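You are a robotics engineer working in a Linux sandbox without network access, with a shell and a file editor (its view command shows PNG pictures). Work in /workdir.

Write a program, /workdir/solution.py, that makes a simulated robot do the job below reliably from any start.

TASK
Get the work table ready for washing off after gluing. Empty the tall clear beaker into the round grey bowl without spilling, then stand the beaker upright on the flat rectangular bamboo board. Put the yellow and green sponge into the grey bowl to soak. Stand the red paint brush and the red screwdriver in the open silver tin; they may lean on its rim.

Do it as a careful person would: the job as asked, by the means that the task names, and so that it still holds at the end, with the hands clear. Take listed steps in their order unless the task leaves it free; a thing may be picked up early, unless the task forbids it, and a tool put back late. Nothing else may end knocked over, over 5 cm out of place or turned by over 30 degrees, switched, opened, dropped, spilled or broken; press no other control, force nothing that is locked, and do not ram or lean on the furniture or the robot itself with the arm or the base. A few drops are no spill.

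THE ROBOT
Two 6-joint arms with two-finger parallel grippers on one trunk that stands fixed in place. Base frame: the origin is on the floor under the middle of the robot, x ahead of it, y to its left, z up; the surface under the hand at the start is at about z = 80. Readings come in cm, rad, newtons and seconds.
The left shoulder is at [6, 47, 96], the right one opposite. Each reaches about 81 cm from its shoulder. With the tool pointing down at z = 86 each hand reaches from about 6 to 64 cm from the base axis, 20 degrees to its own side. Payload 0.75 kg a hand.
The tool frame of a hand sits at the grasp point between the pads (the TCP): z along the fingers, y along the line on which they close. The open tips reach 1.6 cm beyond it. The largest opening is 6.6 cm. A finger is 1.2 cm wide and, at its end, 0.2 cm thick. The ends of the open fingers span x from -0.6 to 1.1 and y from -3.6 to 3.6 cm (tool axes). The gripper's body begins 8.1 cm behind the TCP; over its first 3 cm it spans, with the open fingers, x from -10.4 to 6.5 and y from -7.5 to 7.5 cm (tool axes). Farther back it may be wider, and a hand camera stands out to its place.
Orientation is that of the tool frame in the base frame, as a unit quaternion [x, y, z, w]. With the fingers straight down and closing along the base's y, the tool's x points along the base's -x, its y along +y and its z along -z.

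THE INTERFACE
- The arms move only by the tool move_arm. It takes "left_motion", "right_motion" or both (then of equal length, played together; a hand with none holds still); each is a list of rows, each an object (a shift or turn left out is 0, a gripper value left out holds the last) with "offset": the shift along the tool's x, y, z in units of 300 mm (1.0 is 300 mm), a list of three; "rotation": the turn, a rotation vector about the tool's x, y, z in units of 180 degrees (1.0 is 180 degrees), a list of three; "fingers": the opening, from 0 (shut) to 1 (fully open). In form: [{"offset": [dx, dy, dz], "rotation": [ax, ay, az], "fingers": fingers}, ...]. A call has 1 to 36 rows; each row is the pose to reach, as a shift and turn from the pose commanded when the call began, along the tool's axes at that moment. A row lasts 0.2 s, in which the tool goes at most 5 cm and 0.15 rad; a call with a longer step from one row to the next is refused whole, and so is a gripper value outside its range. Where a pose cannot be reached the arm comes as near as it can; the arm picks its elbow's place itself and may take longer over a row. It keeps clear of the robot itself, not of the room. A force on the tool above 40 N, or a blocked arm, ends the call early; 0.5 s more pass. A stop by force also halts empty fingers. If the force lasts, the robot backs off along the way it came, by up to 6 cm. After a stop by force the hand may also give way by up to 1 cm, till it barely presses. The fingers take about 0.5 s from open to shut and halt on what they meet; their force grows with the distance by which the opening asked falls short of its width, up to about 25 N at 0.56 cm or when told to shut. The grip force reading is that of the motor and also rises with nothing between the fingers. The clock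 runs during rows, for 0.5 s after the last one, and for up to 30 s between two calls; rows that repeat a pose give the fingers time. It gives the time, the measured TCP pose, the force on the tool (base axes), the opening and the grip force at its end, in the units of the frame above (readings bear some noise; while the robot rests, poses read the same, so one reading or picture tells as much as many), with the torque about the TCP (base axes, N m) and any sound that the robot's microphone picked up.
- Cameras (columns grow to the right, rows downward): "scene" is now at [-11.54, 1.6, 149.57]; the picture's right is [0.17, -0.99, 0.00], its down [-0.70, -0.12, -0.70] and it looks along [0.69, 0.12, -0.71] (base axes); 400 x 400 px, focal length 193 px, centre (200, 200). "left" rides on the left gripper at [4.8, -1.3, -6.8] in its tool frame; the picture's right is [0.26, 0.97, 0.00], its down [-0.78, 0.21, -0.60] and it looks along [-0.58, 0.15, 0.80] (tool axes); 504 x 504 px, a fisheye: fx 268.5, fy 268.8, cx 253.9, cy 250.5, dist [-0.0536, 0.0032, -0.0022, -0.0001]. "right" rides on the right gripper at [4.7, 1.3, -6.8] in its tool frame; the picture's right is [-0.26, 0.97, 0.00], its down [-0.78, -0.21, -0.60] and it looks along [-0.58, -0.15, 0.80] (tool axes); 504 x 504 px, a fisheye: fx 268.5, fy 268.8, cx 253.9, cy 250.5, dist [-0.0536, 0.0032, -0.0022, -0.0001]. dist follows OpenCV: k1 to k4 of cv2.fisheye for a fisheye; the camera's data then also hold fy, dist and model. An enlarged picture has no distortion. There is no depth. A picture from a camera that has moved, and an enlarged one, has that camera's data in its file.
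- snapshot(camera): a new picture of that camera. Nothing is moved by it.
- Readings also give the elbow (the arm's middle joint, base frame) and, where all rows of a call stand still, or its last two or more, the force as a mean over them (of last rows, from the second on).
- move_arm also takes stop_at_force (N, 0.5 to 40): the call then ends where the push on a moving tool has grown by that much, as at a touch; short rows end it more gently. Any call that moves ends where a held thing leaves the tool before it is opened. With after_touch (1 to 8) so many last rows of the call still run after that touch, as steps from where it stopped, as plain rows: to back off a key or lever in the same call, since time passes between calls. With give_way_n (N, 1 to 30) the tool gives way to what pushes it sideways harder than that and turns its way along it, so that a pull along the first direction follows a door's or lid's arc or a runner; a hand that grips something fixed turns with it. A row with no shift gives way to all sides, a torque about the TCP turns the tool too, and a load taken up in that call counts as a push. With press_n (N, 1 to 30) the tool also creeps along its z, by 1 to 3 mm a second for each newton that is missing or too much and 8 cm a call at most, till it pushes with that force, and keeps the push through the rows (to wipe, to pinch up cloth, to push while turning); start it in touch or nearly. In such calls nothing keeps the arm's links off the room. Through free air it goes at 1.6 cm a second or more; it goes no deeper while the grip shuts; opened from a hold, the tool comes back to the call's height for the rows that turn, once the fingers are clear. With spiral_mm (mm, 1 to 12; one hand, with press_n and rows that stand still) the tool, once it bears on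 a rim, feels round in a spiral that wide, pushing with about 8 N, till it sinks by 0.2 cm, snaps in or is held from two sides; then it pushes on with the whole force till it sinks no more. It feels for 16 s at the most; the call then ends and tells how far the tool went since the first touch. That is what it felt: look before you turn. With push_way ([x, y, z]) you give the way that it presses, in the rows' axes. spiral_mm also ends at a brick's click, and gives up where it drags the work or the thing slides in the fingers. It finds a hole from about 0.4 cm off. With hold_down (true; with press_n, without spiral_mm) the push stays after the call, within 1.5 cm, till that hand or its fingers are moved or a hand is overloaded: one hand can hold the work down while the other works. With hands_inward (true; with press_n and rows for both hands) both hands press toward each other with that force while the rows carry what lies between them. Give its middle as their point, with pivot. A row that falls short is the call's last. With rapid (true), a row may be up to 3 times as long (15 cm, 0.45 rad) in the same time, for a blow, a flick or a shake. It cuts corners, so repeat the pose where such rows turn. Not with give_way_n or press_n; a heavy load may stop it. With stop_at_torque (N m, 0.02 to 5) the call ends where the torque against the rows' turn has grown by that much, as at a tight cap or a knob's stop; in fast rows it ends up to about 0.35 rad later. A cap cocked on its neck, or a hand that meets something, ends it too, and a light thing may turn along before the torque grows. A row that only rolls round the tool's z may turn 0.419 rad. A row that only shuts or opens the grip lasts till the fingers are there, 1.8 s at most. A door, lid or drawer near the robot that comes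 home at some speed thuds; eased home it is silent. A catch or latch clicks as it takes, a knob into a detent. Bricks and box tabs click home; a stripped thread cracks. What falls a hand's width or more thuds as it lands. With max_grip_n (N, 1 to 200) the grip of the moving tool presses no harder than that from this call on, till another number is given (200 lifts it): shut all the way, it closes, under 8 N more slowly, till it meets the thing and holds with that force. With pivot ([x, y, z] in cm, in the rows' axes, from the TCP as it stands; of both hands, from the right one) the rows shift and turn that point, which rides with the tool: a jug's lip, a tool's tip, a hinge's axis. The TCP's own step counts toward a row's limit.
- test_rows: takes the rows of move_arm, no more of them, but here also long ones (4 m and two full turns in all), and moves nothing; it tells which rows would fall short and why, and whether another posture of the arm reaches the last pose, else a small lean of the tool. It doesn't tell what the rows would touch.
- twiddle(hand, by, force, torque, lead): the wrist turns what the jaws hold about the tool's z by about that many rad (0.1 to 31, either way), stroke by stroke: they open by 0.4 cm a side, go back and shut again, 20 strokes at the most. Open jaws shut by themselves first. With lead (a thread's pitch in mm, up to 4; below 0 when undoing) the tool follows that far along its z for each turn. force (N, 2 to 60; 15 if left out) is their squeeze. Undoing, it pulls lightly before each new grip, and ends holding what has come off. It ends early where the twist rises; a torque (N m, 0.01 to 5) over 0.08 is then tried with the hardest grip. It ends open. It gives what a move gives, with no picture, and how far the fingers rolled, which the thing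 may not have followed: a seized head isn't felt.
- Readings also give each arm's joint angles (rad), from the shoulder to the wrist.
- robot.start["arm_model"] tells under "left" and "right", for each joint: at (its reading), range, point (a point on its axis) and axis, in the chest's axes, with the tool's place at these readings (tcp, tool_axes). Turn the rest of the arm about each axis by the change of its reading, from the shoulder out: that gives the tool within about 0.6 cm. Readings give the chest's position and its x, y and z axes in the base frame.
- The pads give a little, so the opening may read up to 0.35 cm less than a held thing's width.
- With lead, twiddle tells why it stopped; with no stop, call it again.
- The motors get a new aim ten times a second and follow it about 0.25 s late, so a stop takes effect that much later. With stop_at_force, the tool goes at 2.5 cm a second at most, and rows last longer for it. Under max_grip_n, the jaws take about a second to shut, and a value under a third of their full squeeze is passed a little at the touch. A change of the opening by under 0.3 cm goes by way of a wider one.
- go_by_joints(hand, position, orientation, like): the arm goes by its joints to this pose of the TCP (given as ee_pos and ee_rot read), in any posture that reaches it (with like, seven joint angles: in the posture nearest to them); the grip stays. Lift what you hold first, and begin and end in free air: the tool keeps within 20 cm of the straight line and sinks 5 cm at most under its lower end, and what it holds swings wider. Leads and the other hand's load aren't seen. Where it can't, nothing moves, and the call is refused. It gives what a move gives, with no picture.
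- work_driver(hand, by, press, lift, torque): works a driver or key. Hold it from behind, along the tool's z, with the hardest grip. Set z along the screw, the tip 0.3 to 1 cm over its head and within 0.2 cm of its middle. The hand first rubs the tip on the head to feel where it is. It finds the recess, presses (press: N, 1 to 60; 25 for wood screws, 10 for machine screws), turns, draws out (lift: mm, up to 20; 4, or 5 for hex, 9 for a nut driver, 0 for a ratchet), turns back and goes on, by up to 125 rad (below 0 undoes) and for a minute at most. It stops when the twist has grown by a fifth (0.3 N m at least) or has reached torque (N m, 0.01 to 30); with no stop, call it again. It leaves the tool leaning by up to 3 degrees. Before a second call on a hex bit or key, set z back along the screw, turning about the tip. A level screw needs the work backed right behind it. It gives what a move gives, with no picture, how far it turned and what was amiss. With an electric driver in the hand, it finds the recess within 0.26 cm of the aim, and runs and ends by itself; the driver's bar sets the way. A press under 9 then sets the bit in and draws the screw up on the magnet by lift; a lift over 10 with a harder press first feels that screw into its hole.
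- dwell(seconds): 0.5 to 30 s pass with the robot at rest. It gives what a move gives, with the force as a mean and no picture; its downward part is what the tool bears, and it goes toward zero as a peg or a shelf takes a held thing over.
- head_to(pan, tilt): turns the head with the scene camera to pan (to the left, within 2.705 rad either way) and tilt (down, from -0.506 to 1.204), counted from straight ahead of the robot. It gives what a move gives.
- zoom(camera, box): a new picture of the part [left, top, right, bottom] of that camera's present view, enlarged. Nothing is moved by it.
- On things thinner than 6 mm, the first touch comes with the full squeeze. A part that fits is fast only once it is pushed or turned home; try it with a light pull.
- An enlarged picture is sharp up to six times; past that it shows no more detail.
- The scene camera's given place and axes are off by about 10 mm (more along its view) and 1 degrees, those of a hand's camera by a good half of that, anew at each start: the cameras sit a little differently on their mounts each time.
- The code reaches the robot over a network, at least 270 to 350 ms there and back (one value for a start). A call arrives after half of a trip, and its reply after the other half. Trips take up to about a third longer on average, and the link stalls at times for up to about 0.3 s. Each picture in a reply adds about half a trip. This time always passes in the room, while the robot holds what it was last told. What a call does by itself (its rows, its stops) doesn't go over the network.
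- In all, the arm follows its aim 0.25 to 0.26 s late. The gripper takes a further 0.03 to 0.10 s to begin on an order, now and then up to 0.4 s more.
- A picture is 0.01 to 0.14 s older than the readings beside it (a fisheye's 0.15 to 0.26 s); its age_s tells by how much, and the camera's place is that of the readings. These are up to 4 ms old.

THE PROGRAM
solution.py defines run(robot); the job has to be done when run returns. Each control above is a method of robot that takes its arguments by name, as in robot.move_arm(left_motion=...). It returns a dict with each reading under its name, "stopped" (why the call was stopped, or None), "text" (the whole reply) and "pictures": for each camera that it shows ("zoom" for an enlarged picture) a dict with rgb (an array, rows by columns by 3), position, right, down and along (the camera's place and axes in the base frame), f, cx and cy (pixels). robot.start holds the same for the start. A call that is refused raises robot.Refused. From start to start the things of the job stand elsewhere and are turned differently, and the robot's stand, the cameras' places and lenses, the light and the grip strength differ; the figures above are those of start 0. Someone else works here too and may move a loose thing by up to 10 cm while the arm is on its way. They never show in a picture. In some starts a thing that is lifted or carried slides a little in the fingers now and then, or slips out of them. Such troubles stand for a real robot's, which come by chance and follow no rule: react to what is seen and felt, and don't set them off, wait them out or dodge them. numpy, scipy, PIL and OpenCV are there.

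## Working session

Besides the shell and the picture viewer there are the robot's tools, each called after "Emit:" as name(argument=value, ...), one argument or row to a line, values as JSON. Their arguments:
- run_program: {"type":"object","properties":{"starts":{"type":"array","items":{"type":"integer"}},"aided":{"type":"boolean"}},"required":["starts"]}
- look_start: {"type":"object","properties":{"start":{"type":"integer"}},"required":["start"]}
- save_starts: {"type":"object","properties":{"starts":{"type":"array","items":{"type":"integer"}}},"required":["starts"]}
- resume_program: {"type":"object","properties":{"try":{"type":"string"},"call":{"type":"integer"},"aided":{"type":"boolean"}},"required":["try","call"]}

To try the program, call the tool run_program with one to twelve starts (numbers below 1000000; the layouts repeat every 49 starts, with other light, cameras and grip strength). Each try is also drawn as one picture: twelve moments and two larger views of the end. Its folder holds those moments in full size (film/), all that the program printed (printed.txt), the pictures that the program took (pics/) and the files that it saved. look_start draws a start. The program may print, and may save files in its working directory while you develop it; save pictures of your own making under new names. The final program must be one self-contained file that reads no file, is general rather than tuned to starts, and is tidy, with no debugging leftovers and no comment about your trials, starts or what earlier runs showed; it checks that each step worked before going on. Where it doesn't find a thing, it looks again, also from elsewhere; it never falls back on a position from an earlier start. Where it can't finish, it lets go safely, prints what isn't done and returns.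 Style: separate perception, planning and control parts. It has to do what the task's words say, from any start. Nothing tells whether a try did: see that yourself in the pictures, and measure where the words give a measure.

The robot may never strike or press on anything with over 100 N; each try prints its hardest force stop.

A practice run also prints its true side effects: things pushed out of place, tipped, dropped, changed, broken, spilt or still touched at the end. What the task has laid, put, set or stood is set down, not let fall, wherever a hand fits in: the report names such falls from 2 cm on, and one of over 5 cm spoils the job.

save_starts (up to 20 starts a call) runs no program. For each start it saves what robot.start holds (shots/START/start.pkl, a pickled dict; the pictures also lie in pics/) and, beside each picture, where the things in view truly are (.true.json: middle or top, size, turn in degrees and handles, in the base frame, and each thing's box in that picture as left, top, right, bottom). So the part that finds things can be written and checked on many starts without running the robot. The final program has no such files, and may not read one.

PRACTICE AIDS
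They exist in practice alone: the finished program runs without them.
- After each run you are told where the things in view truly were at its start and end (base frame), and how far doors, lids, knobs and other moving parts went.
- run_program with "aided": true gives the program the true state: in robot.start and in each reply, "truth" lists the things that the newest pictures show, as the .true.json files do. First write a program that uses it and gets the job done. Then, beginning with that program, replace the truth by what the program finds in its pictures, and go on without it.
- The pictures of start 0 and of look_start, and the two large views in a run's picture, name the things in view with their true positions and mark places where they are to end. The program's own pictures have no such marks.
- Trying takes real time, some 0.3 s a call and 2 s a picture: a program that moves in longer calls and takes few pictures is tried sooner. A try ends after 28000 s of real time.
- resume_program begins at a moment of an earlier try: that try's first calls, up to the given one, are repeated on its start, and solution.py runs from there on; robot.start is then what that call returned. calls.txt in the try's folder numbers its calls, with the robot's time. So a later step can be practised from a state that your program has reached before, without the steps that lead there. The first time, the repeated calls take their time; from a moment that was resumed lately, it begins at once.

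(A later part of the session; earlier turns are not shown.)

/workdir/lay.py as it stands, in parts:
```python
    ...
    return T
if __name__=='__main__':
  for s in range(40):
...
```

View /workdir/pics/lay.png

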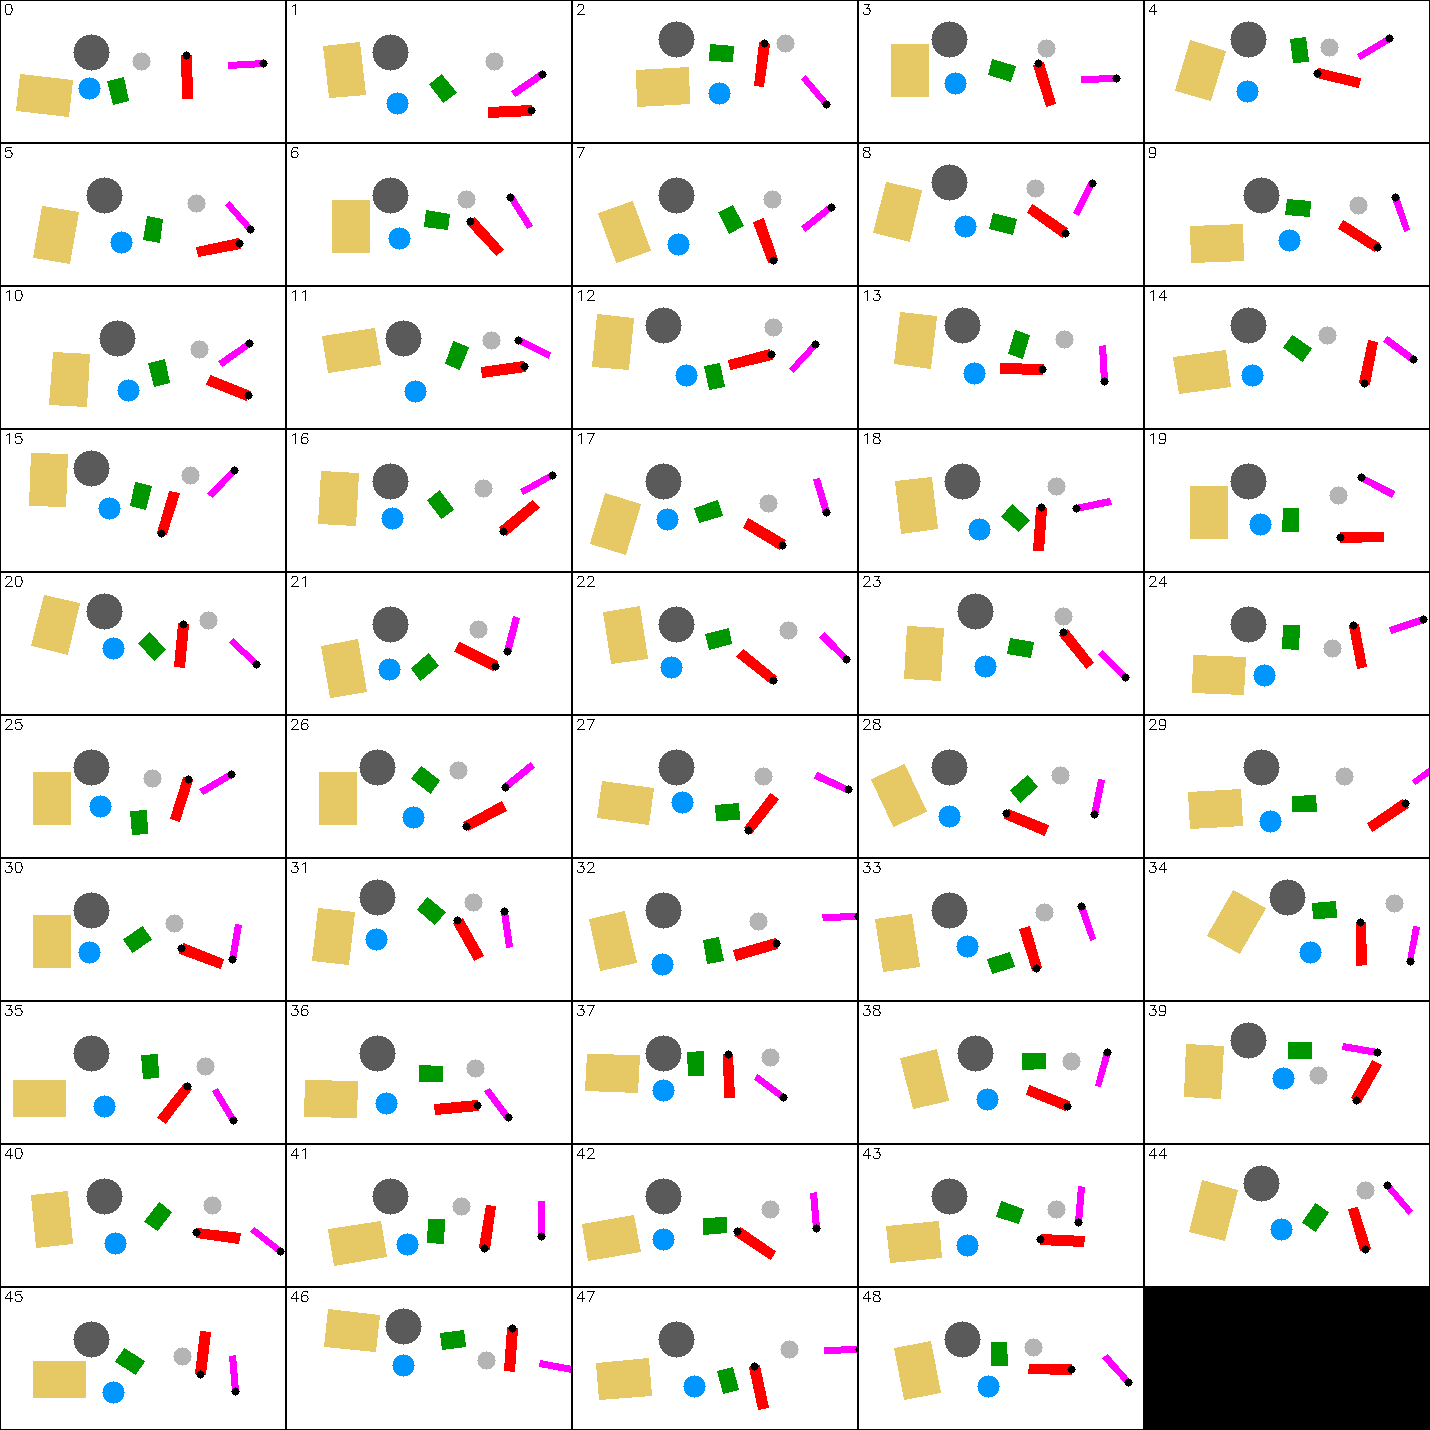

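View /workdir/pics/a.png

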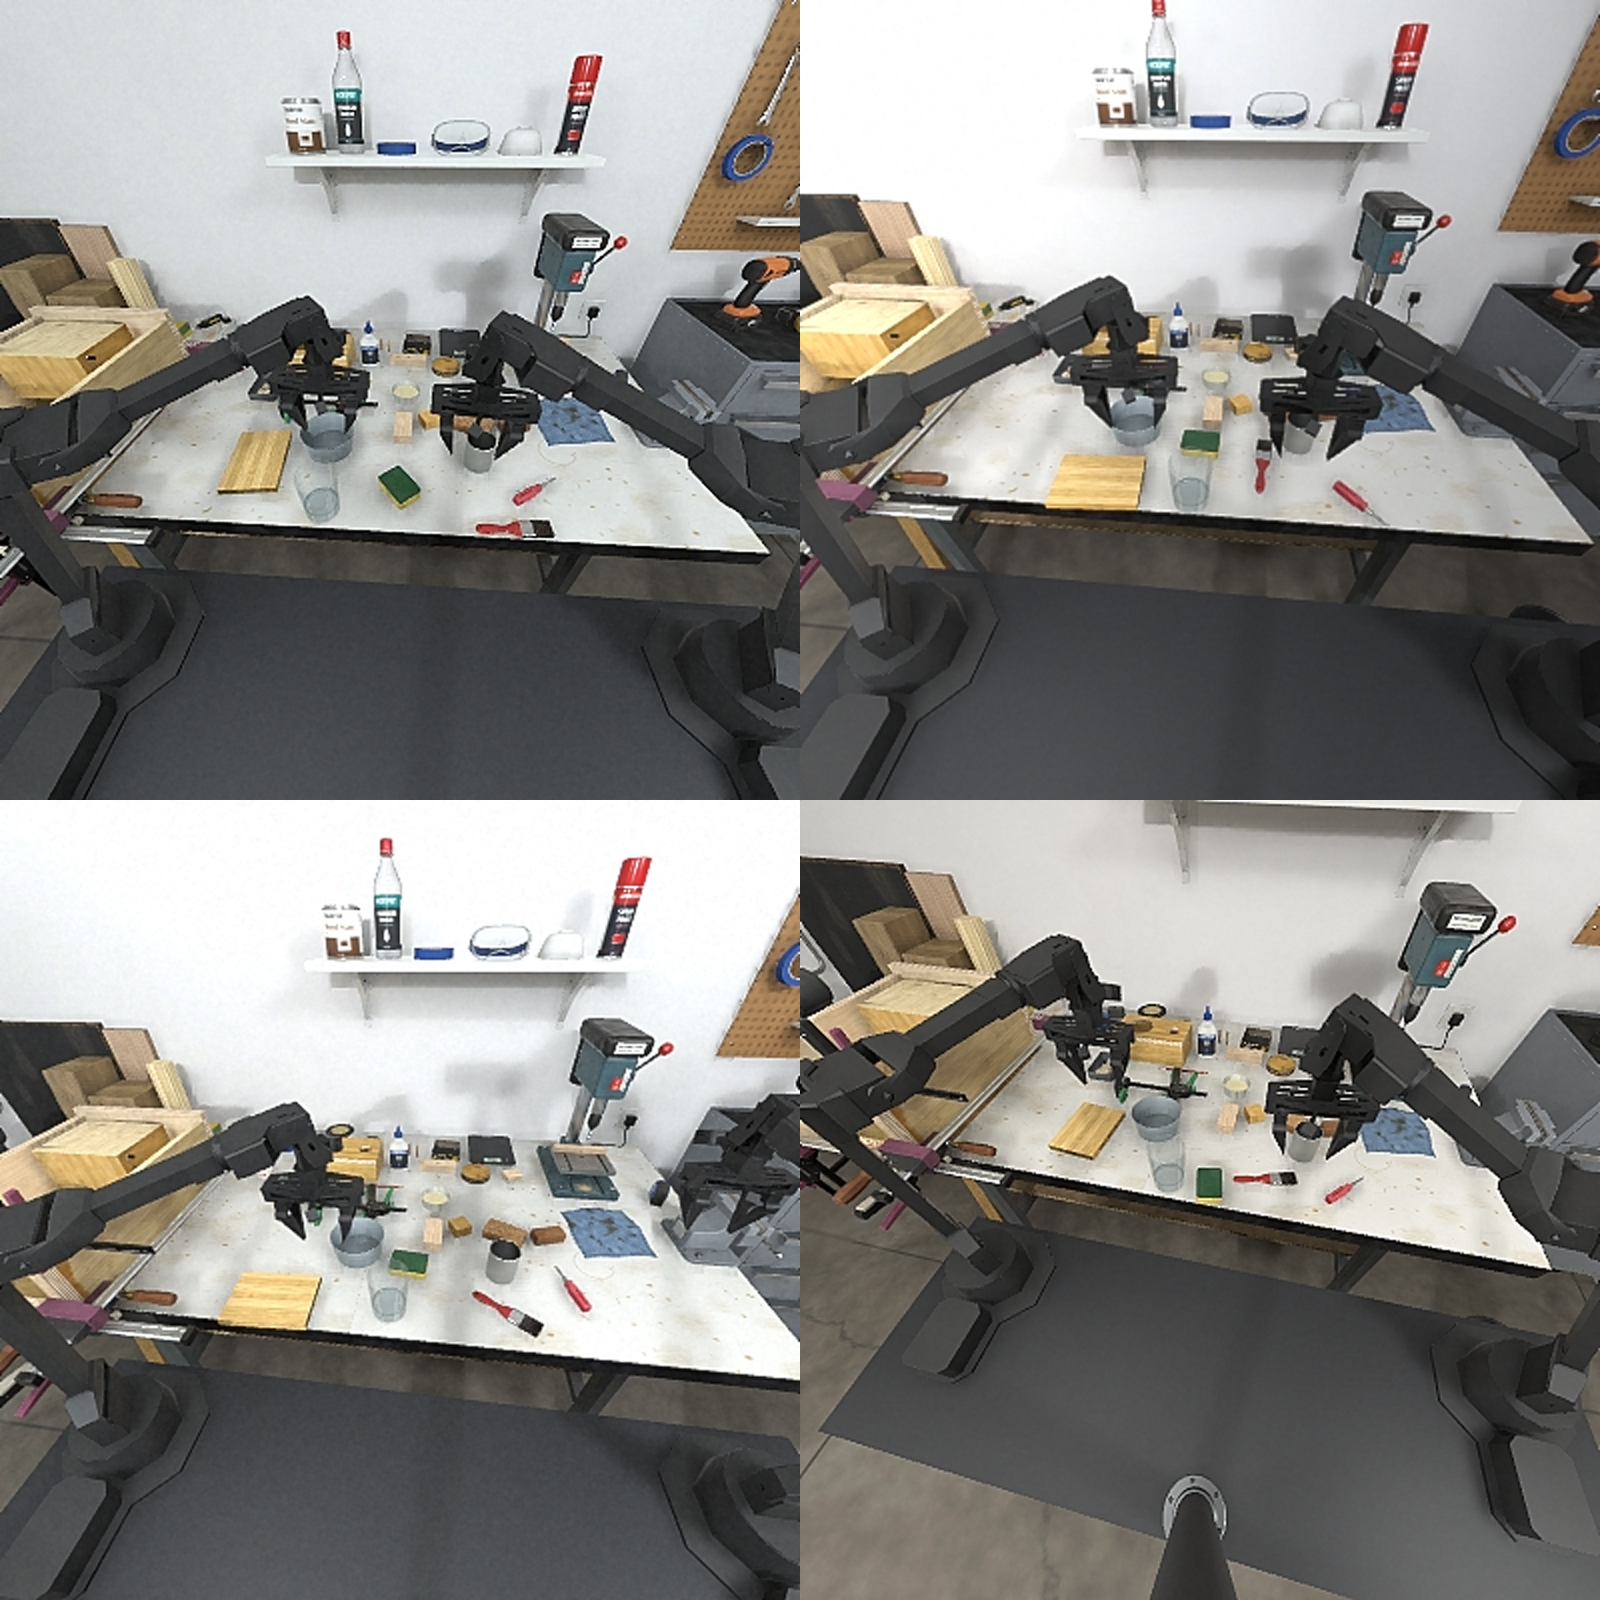

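```bash
cd /workdir; cat > solution.py <<'E'
import numpy as np, pickle
def run(robot):
    s=robot.start
    print([m for m in dir(robot) if not m.startswith('_')])
    print(s['truth'])
    r=robot.snapshot(camera='scene')
    print(r.keys()); print(r['text']); print(r['truth'])
    tr=r['truth']
    if isinstance(tr,dict): tr=tr.get('things',tr.get('scene'))
    p=s['pictures']['scene']
    for t in tr:
        d=np.array(t['centre'])-p['position']
        u=p['cx']+p['f']*d@p['right']/(d@p['along']); v=p['cy']+p['f']*d@p['down']/(d@p['along'])
        z=robot.zoom(camera='scene',box=[int(u-30),int(v-30),int(u+30),int(v+30)])
        print(t['name'],z['text'],{k:(v if k!='rgb' else v.shape) for k,v in z['pictures']['zoom'].items()})
    z=robot.zoom(camera='left',box=[130,100,330,300])
    print(z['text'],{k:(v if k!='rgb' else v.shape) for k,v in z['pictures']['zoom'].items()})
    z=robot.zoom(camera='scene',box=[90,160,320,240])
    print(z['text'],{k:(v if k!='rgb' else v.shape) for k,v in z['pictures']['zoom'].items()})
    r=robot.move_arm(left_motion=[{'fingers':0.0}])
    print(r['text'],r.keys(),r['pictures'].keys())
    r=robot.test_rows(left_motion=[{'offset':[-1,0,0.5],'rotation':[0,-0.5,0]},{'offset':[-3,0,0.5],'rotation':[0,-0.5,0]}])
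    print(r)
    r=robot.dwell(seconds=0.5); print(r['text'])
E
```

```text
(no output)
```

Emit:
run_program(
  starts=[0],
  aided=true,
)

```text
start 0: the program ran to its end; ended at 8 s after 13 calls; force stops 0; side effects: none; picture: runs/004_start0/film.png
truly, at the start (base frame, cm): tall plastic beaker middle [40.8, 30.7, 86.0], turned -91.0 degrees; grey water bowl middle [55.0, 30.0, 83.0], turned -90.0 degrees; bamboo panel middle [38.3, 47.9, 80.9], turned -96.0 degrees; sponge middle [40.1, 19.5, 81.6]; paint brush middle [45.4, -6.9, 80.6], turned 2.0 degrees; brush tin middle [51.3, 10.6, 84.2], turned 75.0 degrees; red screwdriver middle [50.1, -29.6, 81.1], turned -86.0 degrees
truly, at the end (base frame, cm): tall plastic beaker middle [40.8, 30.7, 86.0], turned -91.0 degrees; grey water bowl middle [55.0, 30.0, 83.0], turned -90.0 degrees; bamboo panel middle [38.3, 47.9, 80.9], turned -96.0 degrees; sponge middle [40.1, 19.5, 81.6]; paint brush middle [45.4, -6.9, 80.6], turned 2.0 degrees; brush tin middle [51.3, 10.6, 84.2], turned 75.0 degrees; red screwdriver middle [50.1, -29.6, 81.1], turned -86.0 degrees
s', 'right_ee_rot', 'right_wrist_force', 'right_mean force', 'right_torque', 'right_grip_width', 'right_grasp_force', 'right_joint angles', 'right_elbow', "left joints allow a turn about the tool's z of", 'chest position', 'chest axes', 'head pan, tilt', 'truth', 'pictures']) dict_keys([])
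{'stopped': None, 'text': 'left hand would fall short: row 2 (row 2: joint 2 at its end (1 is at the shoulder); short by 34.9 cm and 0.0 rad; no clear posture reaches the last pose from here)', 'left hand would fall short': 'row 2 (row 2: joint 2 at its end (1 is at the shoulder); short by 34.9 cm and 0.0 rad; no clear posture reaches the last pose from here)', 'truth': [{'name': 'tall plastic beaker', 'centre': [40.8, 30.7, 86.0], 'size': [9.2, 9.0, 12.0], 'yaw': -91.0, 'tilt': 0, 'foot_top_z': [80.0, 92.0]}, {'name': 'grey water bowl', 'centre': [55.0, 30.0, 83.0], 'size': [14.4, 14.0, 6.0], 'yaw': -90.0, 'tilt': 0, 'foot_top_z': [80.0, 86.0]}, {'name': 'bamboo panel', 'centre': [38.3, 47.9, 80.9], 'size': [20.0, 14.0, 1.9], 'yaw': -96.0, 'tilt': 0, 'foot_top_z': [80.0, 81.9]}, {'name': 'sponge', 'centre': [40.1, 19.5, 81.6], 'corners': [[45.2, 17.6, 82.9], [43.7, 23.5, 81.7], [35.0, 21.4, 80.3], [36.5, 15.5, 81.7]], 'top_z': 83.2}, {'name': 'paint brush', 'centre': [45.4, -6.9, 80.6], 'size': [16.5, 3.8, 1.2], 'yaw': 2.0, 'tilt': 0, 'foot_top_z': [80.0, 81.3], 'handles': [[40.6, -7.1, 80.6]]}, {'name': 'brush tin', 'centre': [51.3, 10.6, 84.2], 'size': [7.4, 7.4, 8.5], 'yaw': 75.0, 'tilt': 0, 'foot_top_z': [80.0, 88.5]}, {'name': 'red screwdriver', 'centre': [50.1, -29.6, 81.1], 'size': [13.5, 2.3, 2.2], 'yaw': -86.0, 'tilt': 0, 'foot_top_z': [80.0, 82.2]}], 'pictures': {}}
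clock: 7.9
left_ee_pos: [28.37, 30.8, 118.26]
left_ee_rot: [0.001, 1.0, 0.002, -0.003]
left_wrist_force: [-1.4, 1.5, -3.0]
left_mean force: [-1.64, 1.46, -2.69]
left_torque: [-0.12, -0.11, 0.0]
left_grip_width: 0.0
left_grasp_force: 19.9
left_joint angles: [0.627, -0.192, 0.0, 1.363, 0.0, 1.977, 0.625]
left_elbow: [6.09, 46.9, 126.59]
right_ee_pos: [30.04, -46.98, 115.84]
right_ee_rot: [0.002, 1.0, 0.001, -0.003]
right_wrist_force: [-0.3, 0.1, -1.1]
right_mean force: [-0.79, 0.81, -0.91]
right_torque: [-0.04, -0.16, -0.05]
right_grip_width: 6.6
right_grasp_force: 0.1
right_joint angles: [-0.002, -0.335, 0.0, 1.585, 0.002, 1.901, 0.002]
right_elbow: [1.7, -46.98, 126.29]
chest position: [0.0, -0.02, 96.0]
chest axes: [[1.0, 0.0, 0.0], [0.0, 1.0, 0.0], [0.0, 0.0, 1.0]]
head pan, tilt: [0.173, 0.796]
```

```bash
cd /workdir; ls -R runs/004_start0; cat runs/004_start0/calls.txt; cut -c1-700 runs/004_start0/printed.txt | head -60; python3 -c "
import cv2,numpy as np,glob
f=sorted(glob.glob('runs/004_start0/pics/*zoom*.png'))
ims=[cv2.imread(x) for x in f];print([i.shape for i in ims])
ims=[cv2.resize(i,(400,400)) for i in ims[:8]]
cv2.imwrite('/workdir/pics/a.png',np.vstack([np.hstack(ims[:4]),np.hstack(ims[4:8])]))
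"
```

```text
runs/004_start0:
calls.txt
film
film.png
pics
printed.txt
solution.py

runs/004_start0/film:
00_0s.png
01_0s.png
02_0s.png
03_0s.png
04_0s.png
05_0s.png
06_6s.png
07_6s.png
08_6s.png
09_6s.png
10_8s.png
11_8s.png

runs/004_start0/pics:
000_left.json
000_left.png
000_right.json
000_right.png
000_scene.json
000_scene.png
001_scene.json
001_scene.png
002_zoom.json
002_zoom.png
003_zoom.json
003_zoom.png
004_zoom.json
004_zoom.png
005_zoom.json
005_zoom.png
006_zoom.json
006_zoom.png
007_zoom.json
007_zoom.png
008_zoom.json
008_zoom.png
009_zoom.json
009_zoom.png
010_zoom.json
010_zoom.png
1 0.2 s snapshot
2 0.8 s zoom
3 1.3 s zoom
4 1.8 s zoom
5 2.2 s zoom
6 2.7 s zoom
7 3.2 s zoom
8 3.7 s zoom
9 4.1 s zoom
10 4.7 s zoom
11 6.3 s move_arm
12 6.6 s test_rows
13 7.9 s dwell
['Refused', 'start']
[{'name': 'tall plastic beaker', 'centre': [40.8, 30.7, 86.0], 'size': [9.2, 9.0, 12.0], 'yaw': -91.0, 'tilt': 0, 'foot_top_z': [80.0, 92.0]}, {'name': 'grey water bowl', 'centre': [55.0, 30.0, 83.0], 'size': [14.4, 14.0, 6.0], 'yaw': -90.0, 'tilt': 0, 'foot_top_z': [80.0, 86.0]}, {'name': 'bamboo panel', 'centre': [38.3, 47.9, 80.9], 'size': [20.0, 14.0, 1.9], 'yaw': -96.0, 'tilt': 0, 'foot_top_z': [80.0, 81.9]}, {'name': 'sponge', 'centre': [40.1, 19.5, 81.6], 'corners': [[45.2, 17.6, 82.9], [43.7, 23.5, 81.7], [35.0, 21.4, 80.3], [36.5, 15.5, 81.7]], 'top_z': 83.2}, {'name': 'paint brush', 'centre': [45.4, -6.9, 80.6], 'size': [16.5, 3.8, 1.2], 'yaw': 2.0, 'tilt': 0, 'foot_top_z': [80.0, 
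dict_keys(['stopped', 'text', 'taken', 'truth', 'pictures'])
taken
[{'name': 'tall plastic beaker', 'centre': [40.8, 30.7, 86.0], 'size': [9.2, 9.0, 12.0], 'yaw': -91.0, 'tilt': 0, 'foot_top_z': [80.0, 92.0]}, {'name': 'grey water bowl', 'centre': [55.0, 30.0, 83.0], 'size': [14.4, 14.0, 6.0], 'yaw': -90.0, 'tilt': 0, 'foot_top_z': [80.0, 86.0]}, {'name': 'bamboo panel', 'centre': [38.3, 47.9, 80.9], 'size': [20.0, 14.0, 1.9], 'yaw': -96.0, 'tilt': 0, 'foot_top_z': [80.0, 81.9]}, {'name': 'sponge', 'centre': [40.1, 19.5, 81.6], 'corners': [[45.2, 17.6, 82.9], [43.7, 23.5, 81.7], [35.0, 21.4, 80.3], [36.5, 15.5, 81.7]], 'top_z': 83.2}, {'name': 'paint brush', 'centre': [45.4, -6.9, 80.6], 'size': [16.5, 3.8, 1.2], 'yaw': 2.0, 'tilt': 0, 'foot_top_z': [80.0, 
tall plastic beaker 6.67 times; it has an f, cx and cy of its own {'position': array([-11.54,   1.6 , 149.57]), 'right': array([ 0.172 , -0.9851,  0.    ]), 'down': array([-0.7037, -0.1229, -0.6998]), 'along': array([ 0.6893,  0.1203, -0.7144]), 'f': 1287.9, 'cx': 500.0, 'cy': 140.0, 'age_s': 0.037, 'rgb': (400, 400, 3)}
grey water bowl 6.67 times; it has an f, cx and cy of its own {'position': array([-11.54,   1.6 , 149.57]), 'right': array([ 0.172 , -0.9851,  0.    ]), 'down': array([-0.7037, -0.1229, -0.6998]), 'along': array([ 0.6893,  0.1203, -0.7144]), 'f': 1287.9, 'cx': 420.0, 'cy': 253.3, 'age_s': 0.05, 'rgb': (400, 400, 3)}
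bamboo panel 6.67 times; it has an f, cx and cy of its own {'position': array([-11.54,   1.6 , 149.57]), 'right': array([ 0.172 , -0.9851,  0.    ]), 'down': array([-0.7037, -0.1229, -0.6998]), 'along': array([ 0.6893,  0.1203, -0.7144]), 'f': 1287.9, 'cx': 740.0, 'cy': 100.0, 'age_s': 0.05, 'rgb': (400, 400, 3)}
sponge 6.67 times; it has an f, cx and cy of its own {'position': array([-11.54,   1.6 , 149.57]), 'right': array([ 0.172 , -0.9851,  0.    ]), 'down': array([-0.7037, -0.1229, -0.6998]), 'along': array([ 0.6893,  0.1203, -0.7144]), 'f': 1287.9, 'cx': 333.3, 'cy': 66.7, 'age_s': 0.043, 'rgb': (400, 400, 3)}
paint brush 6.67 times; it has an f, cx and cy of its own {'position': array([-11.54,   1.6 , 149.57]), 'right': array([ 0.172 , -0.9851,  0.    ]), 'down': array([-0.7037, -0.1229, -0.6998]), 'along': array([ 0.6893,  0.1203, -0.7144]), 'f': 1287.9, 'cx': -66.7, 'cy': 66.7, 'age_s': 0.043, 'rgb': (400, 400, 3)}
brush tin 6.67 times; it has an f, cx and cy of its own {'position': array([-11.54,   1.6 , 149.57]), 'right': array([ 0.172 , -0.9851,  0.    ]), 'down': array([-0.7037, -0.1229, -0.6998]), 'along': array([ 0.6893,  0.1203, -0.7144]), 'f': 1287.9, 'cx': 173.3, 'cy': 200.0, 'age_s': 0.037, 'rgb': (400, 400, 3)}
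red screwdriver 6.67 times; it has an f, cx and cy of its own {'position': array([-11.54,   1.6 , 149.57]), 'right': array([ 0.172 , -0.9851,  0.    ]), 'down': array([-0.7037, -0.1229, -0.6998]), 'along': array([ 0.6893,  0.1203, -0.7144]), 'f': 1287.9, 'cx': -406.7, 'cy': 80.0, 'age_s': 0.05, 'rgb': (400, 400, 3)}
2.03 times; it has an f, cx and cy of its own {'position': array([ 23.71,  29.43, 124.93]), 'right': array([-0.2546,  0.967 ,  0.0059]), 'down': array([0.7793, 0.2015, 0.5934]), 'along': array([ 0.5726,  0.1557, -0.8049]), 'f': 544.1, 'cx': 320.4, 'cy': 390.9, 'age_s': 0.243, 'rgb': (504, 504, 3)}
1.74 times; it has an f, cx and cy of its own {'position': array([-11.54,   1.6 , 149.57]), 'right': array([ 0.172 , -0.9851,  0.    ]), 'down': array([-0.7037, -0.1229, -0.6998]), 'along': array([ 0.6893,  0.1203, -0.7144]), 'f': 336.0, 'cx': 191.3, 'cy': 200.0, 'age_s': 0.05, 'rgb': (400, 400, 3)}
clock: 6.3
left_ee_pos: [28.37, 30.8, 118.25]
left_ee_rot: [0.001, 1.0, 0.002, -0.003]
left_wrist_force: [-1.6, 1.4, -3.2]
left_mean force: [-1.58, 1.38, -3.05]
left_torque: [-0.09, -0.15, -0.02]
left_grip_width: 0.0
left_grasp_force: 19.9
left_joint angles: [0.627, -0.192, 0.0, 1.365, 0.0, 1.977, 0.625]
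left_elbow: [6.09, 46.9, 126.59]
right_ee_pos: [30.04, -46.98, 115.84]
right_ee_rot: [0.002, 1.0, 0.001, -0.003]
right_wrist_force: [-0.3, 0.7, -1.5]
right_mean force: [-0.72, 0.69, -0.99]
right_torque: [-0.05, -0.19, -0.03]
right_grip_width: 6.6
right_grasp_force: 0.2
right_joint angles: [-0.002, -0.335, 0.0, 1.585, 0.002, 1.901, 0.002]
right_elbow: [1.7, -46.98, 126.29]
left joints allow a turn about the tool's z of: [3.665, -2.443]
chest position: [0.0, -0.02, 96.0]
chest axes: [[1.0, 0.0, 0.0], [0.0, 1.0, 0.0], [0.0, 0.0, 1.0]]
head pan, tilt: [0.173, 0.796] dict_keys(['stopped', 'text', 'clock', 'left_ee_pos', 'left_ee_rot', 'left_wrist_force', 'left_mean force', 'left_torque', 'left_grip_width', 'left_grasp_force', 'left_joint angles', 'left_elbow', 'right_ee_pos', 'right_ee_rot', 'right_wrist_force', 'right_mean force', 'right_torque', 'right_grip_width', 'right_grasp_force', 'right_joint angles', 'right_elbow', "left joints allow a turn about the tool's z of", 'chest position', 'chest axes', 'head pan, tilt', 'truth', 'pictures']) dict_keys([])
{'stopped': None, 'text': 'left hand would fall short: row 2 (row 2: joint 2 at its end (1 is at the shoulder); short by 34.9 cm and 0.0 rad; no clear posture reaches the last pose from here)', 'left hand would fall short': 'row 2 (row 2: joint 2 at its end (1 is at the shoulder); short by 34.9 cm and 0.0 rad; no clear posture reaches the last pose from here)', 'truth': [{'name': 'tall plastic beaker', 'centre': [40.8, 30.7, 86.0], 'size': [9.2, 9.0, 12.0], 'yaw': -91.0, 'tilt': 0, 'foot_top_z': [80.0, 92.0]}, {'name': 'grey water bowl', 'centre': [55.0, 30.0, 83.0], 'size': [14.4, 14.0, 6.0], 'yaw': -90.0, 'tilt': 0, 'foot_top_z': [80.0, 86.0]}, {'name': 'bamboo panel', 'centre': [38.3, 47.
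clock: 7.9
left_ee_pos: [28.37, 30.8, 118.26]
left_ee_rot: [0.001, 1.0, 0.002, -0.003]
left_wrist_force: [-1.4, 1.5, -3.0]
left_mean force: [-1.64, 1.46, -2.69]
left_torque: [-0.12, -0.11, 0.0]
left_grip_width: 0.0
left_grasp_force: 19.9
left_joint angles: [0.627, -0.192, 0.0, 1.363, 0.0, 1.977, 0.625]
left_elbow: [6.09, 46.9, 126.59]
right_ee_pos: [30.04, -46.98, 115.84]
right_ee_rot: [0.002, 1.0, 0.001, -0.003]
right_wrist_force: [-0.3, 0.1, -1.1]
right_mean force: [-0.79, 0.81, -0.91]
right_torque: [-0.04, -0.16, -0.05]
right_grip_width: 6.6
right_grasp_force: 0.1
right_joint angles: [-0.002, -0.335, 0.0, 1.585, 0.002, 1.901, 0.002]
right_elbow: [1.7, -46.98, 126.29]
chest position: [0.0, -0.02, 96.0]
chest axes: [[1.0, 0.0, 0.0], [0.0, 1.0, 0.0], [0.0, 0.0, 1.0]]
head pan, tilt: [0.173, 0.796]
[(400, 400, 3), (400, 400, 3), (400, 400, 3), (400, 400, 3), (400, 400, 3), (400, 400, 3), (400, 400, 3), (504, 504, 3), (400, 400, 3)]
```

View /workdir/pics/a.png

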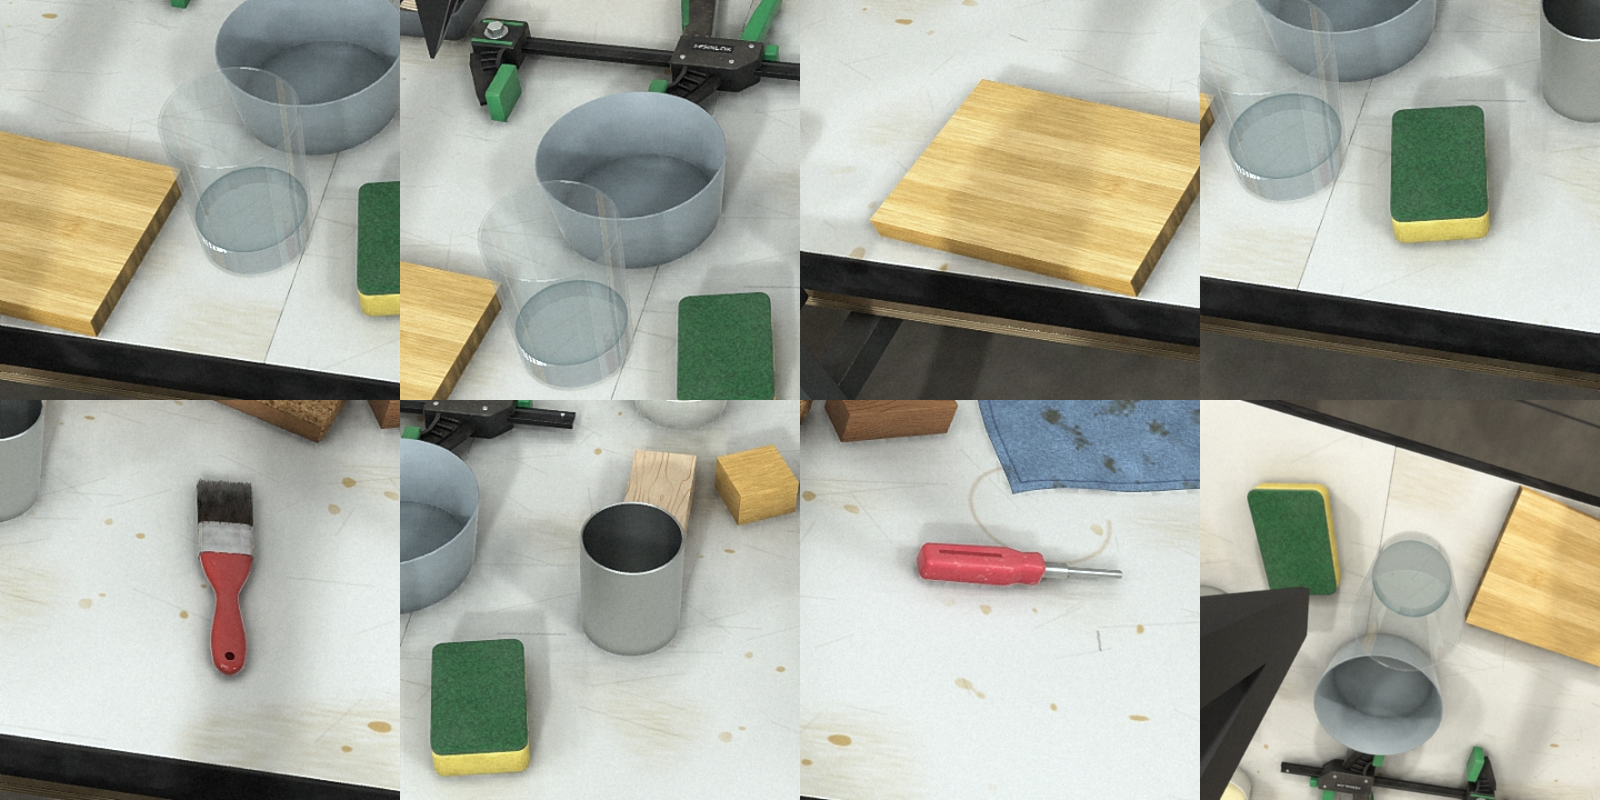

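```bash
cd /workdir; mkdir -p dev; cat > dev/base.py <<'E'
import numpy as np, pickle, cv2
from scipy.spatial.transform import Rotation as Rot
def unit(v): v=np.asarray(v,float); return v/np.linalg.norm(v)
def frame(z,y):
    z=unit(z); y=np.asarray(y,float); y=unit(y-z*(y@z)); return np.column_stack([np.cross(y,z),y,z])
DOWN=frame([0,0,-1],[0,1,0])
def rz(a): return Rot.from_rotvec([0,0,np.radians(a)]).as_matrix()
def ry(a): return Rot.from_rotvec([0,np.radians(a),0]).as_matrix()
def rx(a): return Rot.from_rotvec([np.radians(a),0,0]).as_matrix()
LOG=[]
class Arm:
    def __init__(s,robot,side):
        s.robot=robot;s.side=side;s.read(robot.start);s.cp=s.p.copy();s.cR=s.R.copy()
    def read(s,r):
        s.r=r;s.p=np.array(r[s.side+'_ee_pos']);s.R=Rot.from_quat(r[s.side+'_ee_rot']).as_matrix();s.q=np.array(r[s.side+'_joint angles'])
        s.w=r[s.side+'_grip_width'];s.F=np.array(r.get(s.side+'_mean force',r[s.side+'_wrist_force']))
    def play(s,poses,fingers=None,**kw):
        for i in range(0,len(poses),36):
            ch=poses[i:i+36]
            rows=[{'offset':list(s.cR.T@(p-s.cp)/30),'rotation':list(Rot.from_matrix(s.cR.T@R).as_rotvec()/np.pi)} for p,R in ch]
            if fingers is not None:
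                for r in rows:r['fingers']=fingers
            r=s.robot.move_arm(**{s.side+'_motion':rows},**kw);s.read(r)
            s.cp,s.cR=ch[-1]
            extra=[l for l in r['text'].split('\n') if not l.startswith(('left_','right_','chest','head','clock','left joints','right joints'))]
            print(s.side,'t',r['clock'],'cmd',s.cp.round(2),'err',(s.p-s.cp).round(2),np.degrees(Rot.from_matrix(s.R@s.cR.T).as_rotvec()).round(1),'F',s.F,'w',s.w,r[s.side+'_grasp_force'],'q',s.q.round(2),r['stopped'] or '',extra or '')
            if r['stopped']:
                s.cp,s.cR=s.p.copy(),s.R.copy();return r
        return r
    def go(s,p=None,R=None,step=3.,turn=.12,**kw):
        p=s.cp if p is None else np.array(p,float);R=s.cR if R is None else R
        rv=Rot.from_matrix(R@s.cR.T).as_rotvec()
        n=int(max(1,np.ceil(np.linalg.norm(p-s.cp)/step),np.ceil(np.linalg.norm(rv)/turn)))
        return s.play([(s.cp+(p-s.cp)*k/n,Rot.from_rotvec(rv*k/n).as_matrix()@s.cR) for k in range(1,n+1)],**kw)
def zoom_at(robot,P,half=33,tag=None,arm=None):
    p=robot.start['pictures']['scene'] if not hasattr(zoom_at,'cam') else zoom_at.cam
    d=np.array(P)-p['position']
    u=p['cx']+p['f']*d@p['right']/(d@p['along']); v=p['cy']+p['f']*d@p['down']/(d@p['along'])
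    u=int(np.clip(u,half,400-half));v=int(np.clip(v,half,400-half))
    r=robot.zoom(camera='scene',box=[u-half,v-half,u+half,v+half])
    LOG.append(dict(tag=tag,pic=r['pictures']['zoom'],truth=r.get('truth'),read=arm and {k:v for k,v in arm.r.items() if k not in('pictures','truth','text')}))
    return r
def snap(robot,cam,tag=None,arm=None):
    r=robot.snapshot(camera=cam)
    LOG.append(dict(tag=tag,pic=r['pictures'][cam],truth=r.get('truth'),read=arm and {k:v for k,v in arm.r.items() if k not in('pictures','truth','text')}))
    return r
def save(): pickle.dump(LOG,open('log.pkl','wb'))
def truth(r): return {t['name']:t for t in r['truth']}
E
cat > dev/e1.py <<'E'
def run(robot):
    L=Arm(robot,'left');R=Arm(robot,'right')
    zoom_at(robot,[6,47,85],45);zoom_at(robot,[6,-47,85],45)
    c=robot.start['pictures']['scene']['position']
    P=np.array([30,8,108.]); d=unit(P-c)
    side=unit(np.cross([0,0,1],d)); dn=np.cross(side,d)
    if dn[2]>0: dn=-dn
    L.go(P,DOWN); zoom_at(robot,P+[0,0,6],50,arm=L)
    L.go(P,rz(-80)@DOWN); zoom_at(robot,P+[0,0,6],50,arm=L)
    P=np.array([34,0,105.]); d=unit(P-c)
    L.go(P,frame([0,-1,0],d)); zoom_at(robot,P+[0,8,0],50,arm=L)
    L.go(P,frame([0,-1,0],np.cross([0,-1,0],d))); zoom_at(robot,P+[0,8,0],50,arm=L)
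    L.go(fingers=0); zoom_at(robot,P+[0,4,0],33,arm=L)
    L.go([42,0,100],rz(-45)@DOWN); snap(robot,'left',arm=L); zoom_at(robot,L.p,33,arm=L)
    L.go(fingers=0.5);snap(robot,'left',arm=L)
    L.go(fingers=1);snap(robot,'left',arm=L)
    for ax in range(3):
        for d in [.2,.2,.2,.2,.2,-.2,-.2,-.2,-.2,-.2,2,-2]:
            L.go(L.cp+d*np.eye(3)[ax])
    save()
E
cat dev/base.py dev/e1.py > solution.py
cat > mont.py <<'E'
import sys,cv2,numpy as np
def mont(ims,cols=4,size=400,out='/workdir/pics/a.png'):
    ims=[cv2.resize(i,(size,int(size*i.shape[0]/i.shape[1])),interpolation=cv2.INTER_AREA if i.shape[1]>size else cv2.INTER_CUBIC) for i in ims]
    h=max(i.shape[0] for i in ims)
    ims=[np.vstack([i,np.zeros((h-i.shape[0],size,3),np.uint8)]) for i in ims]
    cols=min(cols,len(ims))
    while len(ims)%cols: ims.append(ims[0]*0)
    cv2.imwrite(out,np.vstack([np.hstack(ims[i:i+cols]) for i in range(0,len(ims),cols)]))
if __name__=='__main__':
    ims=[]
    for f in sys.argv[3:]:
        i=cv2.imread(f);cv2.putText(i,f.split('/')[-1][:-4],(3,14),0,.5,(255,0,255),1);ims.append(i)
    mont(ims,int(sys.argv[1]),int(sys.argv[2]))
E
```

```text
(no output)
```

Emit:
run_program(
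  starts=[0],
  aided=true,
)

```text
start 0: the program ran to its end; ended at 64 s after 55 calls; force stops 0; side effects: none; picture: runs/005_start0/film.png
truly, at the start (base frame, cm): tall plastic beaker middle [40.8, 30.7, 86.0], turned -91.0 degrees; grey water bowl middle [55.0, 30.0, 83.0], turned -90.0 degrees; bamboo panel middle [38.3, 47.9, 80.9], turned -96.0 degrees; sponge middle [40.1, 19.5, 81.6]; paint brush middle [45.4, -6.9, 80.6], turned 2.0 degrees; brush tin middle [51.3, 10.6, 84.2], turned 75.0 degrees; red screwdriver middle [50.1, -29.6, 81.1], turned -86.0 degrees
truly, at the end (base frame, cm): tall plastic beaker middle [40.8, 30.7, 86.0], turned -91.0 degrees; grey water bowl middle [55.0, 30.0, 83.0], turned -90.0 degrees; bamboo panel middle [38.3, 47.9, 80.9], turned -96.0 degrees; sponge middle [40.1, 19.5, 81.6]; paint brush middle [45.4, -6.9, 80.6], turned 2.0 degrees; brush tin middle [51.3, 10.6, 84.2], turned 75.0 degrees; red screwdriver middle [50.1, -29.6, 81.1], turned -86.0 degrees; maple glue block middle [62.0, 10.0, 81.6], turned 0.0 degrees; bamboo glue block middle [66.0, 2.5, 81.6], turned -62.0 degrees; sanding block middle [64.5, -10.0, 81.5], turned -114.0 degrees; short walnut brace middle [65.0, -22.0, 81.5], turned -74.0 degrees; glue dish middle [78.0, 10.0, 81.7], turned -90.0 degrees; green trigger clamp release button middle [73.7, 23.1, 81.4], slid to -0.0 (shut 0.0, open 0.5)
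truly, parts that move: green trigger clamp release button slides from 0 (shut) to 5 (open) mm: -0 at the start, -0 to -0 on the way, -0 at the end
0. ] err [-2.38  0.63 -1.11] [-7.5 -2.8 -8.2] F [-11.5  15.9  -8.1] w 6.6 0.0 q [ 0.92  0.74  0.    0.67  0.05  1.59 -0.  ]  
left t 48.4 cmd [ 42.    0.2 100. ] err [-2.51  0.59 -0.42] [-8.1 -3.4 -8.1] F [-16.6  22.4  -8.1] w 6.6 0.1 q [0.93 0.74 0.   0.65 0.05 1.6  0.  ]  
left t 49.4 cmd [ 42.   0. 100.] err [-2.55  0.64 -0.18] [-8.1 -3.5 -8.1] F [-17.1  24.1  -9.7] w 6.6 0.1 q [0.93 0.75 0.   0.64 0.05 1.61 0.  ]  
left t 50.5 cmd [ 42.   2. 100.] err [-2.29  0.23 -2.43] [-6.5 -2.2 -8.1] F [ 20.1 -25.4   4.3] w 6.6 0.1 q [ 0.91  0.7   0.    0.79  0.05  1.54 -0.02]  
left t 51.5 cmd [ 42.   0. 100.] err [-2.52  0.68 -0.08] [-8.2 -3.3 -8.3] F [-16.3  22.3  -8. ] w 6.6 0.1 q [0.93 0.75 0.   0.63 0.05 1.62 0.  ]  
left t 52.5 cmd [ 42.    0.  100.2] err [-2.49  0.62 -0.12] [-8.4 -3.4 -8.3] F [-17.7  24.2  -8.7] w 6.6 0.1 q [0.93 0.75 0.   0.62 0.05 1.62 0.  ]  
left t 53.7 cmd [ 42.    0.  100.4] err [-2.57  0.67 -0.2 ] [-8.2 -3.3 -8.3] F [-14.3  19.7  -7. ] w 6.6 0.0 q [0.93 0.75 0.   0.61 0.05 1.63 0.  ]  
left t 54.7 cmd [ 42.    0.  100.6] err [-2.6   0.69 -0.1 ] [-8.3 -3.4 -8.3] F [-17.8  24.  -10.4] w 6.6 0.1 q [0.93 0.75 0.   0.6  0.05 1.64 0.  ]  
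left t 55.8 cmd [ 42.    0.  100.8] err [-2.63  0.7  -0.14] [-8.3 -3.4 -8.3] F [-18.   24.5 -10.5] w 6.6 0.0 q [0.93 0.75 0.   0.59 0.05 1.65 0.  ]  
left t 56.8 cmd [ 42.   0. 101.] err [-2.64  0.69 -0.17] [-8.3 -3.4 -8.3] F [-17.6  24.4  -9.7] w 6.6 0.0 q [0.93 0.76 0.   0.58 0.05 1.65 0.  ]  
left t 57.8 cmd [ 42.    0.  100.8] err [-2.67  0.58  0.04] [-8.5 -3.4 -8.3] F [ 3.8 -3.2  6.7] w 6.6 0.0 q [0.93 0.76 0.   0.58 0.05 1.65 0.01]  
left t 58.8 cmd [ 42.    0.  100.6] err [-2.71  0.58 -0.5 ] [-8.  -3.1 -8.3] F [ 8.7 -9.2  6.9] w 6.6 0.0 q [0.93 0.76 0.   0.61 0.05 1.64 0.01]  
left t 59.9 cmd [ 42.    0.  100.4] err [-2.69  0.54 -0.47] [-8.  -3.1 -8.3] F [ 7.  -9.3  7.3] w 6.6 0.1 q [0.93 0.76 0.   0.61 0.05 1.63 0.01]  
left t 60.9 cmd [ 42.    0.  100.2] err [-2.69  0.54 -0.3 ] [-8.  -3.1 -8.1] F [-8.8 10.9 -3.7] w 6.6 0.0 q [0.93 0.76 0.   0.61 0.05 1.63 0.01]  
left t 61.9 cmd [ 42.   0. 100.] err [-2.65  0.47 -0.36] [-8.  -3.1 -8.1] F [  8.2 -10.7   6.5] w 6.6 0.0 q [0.93 0.76 0.   0.62 0.05 1.62 0.01]  
left t 63.0 cmd [ 42.   0. 102.] err [-2.88  0.81 -0.44] [-8.1 -3.4 -8.4] F [-16.1  22.   -9.7] w 6.6 0.2 q [0.93 0.76 0.   0.56 0.05 1.68 0.01]  
left t 64.0 cmd [ 42.   0. 100.] err [-2.67  0.54 -0.87] [-7.7 -2.9 -8.2] F [ 10.4 -14.4   6.6] w 6.6 0.0 q [0.93 0.76 0.   0.64 0.05 1.61 0.01]
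```

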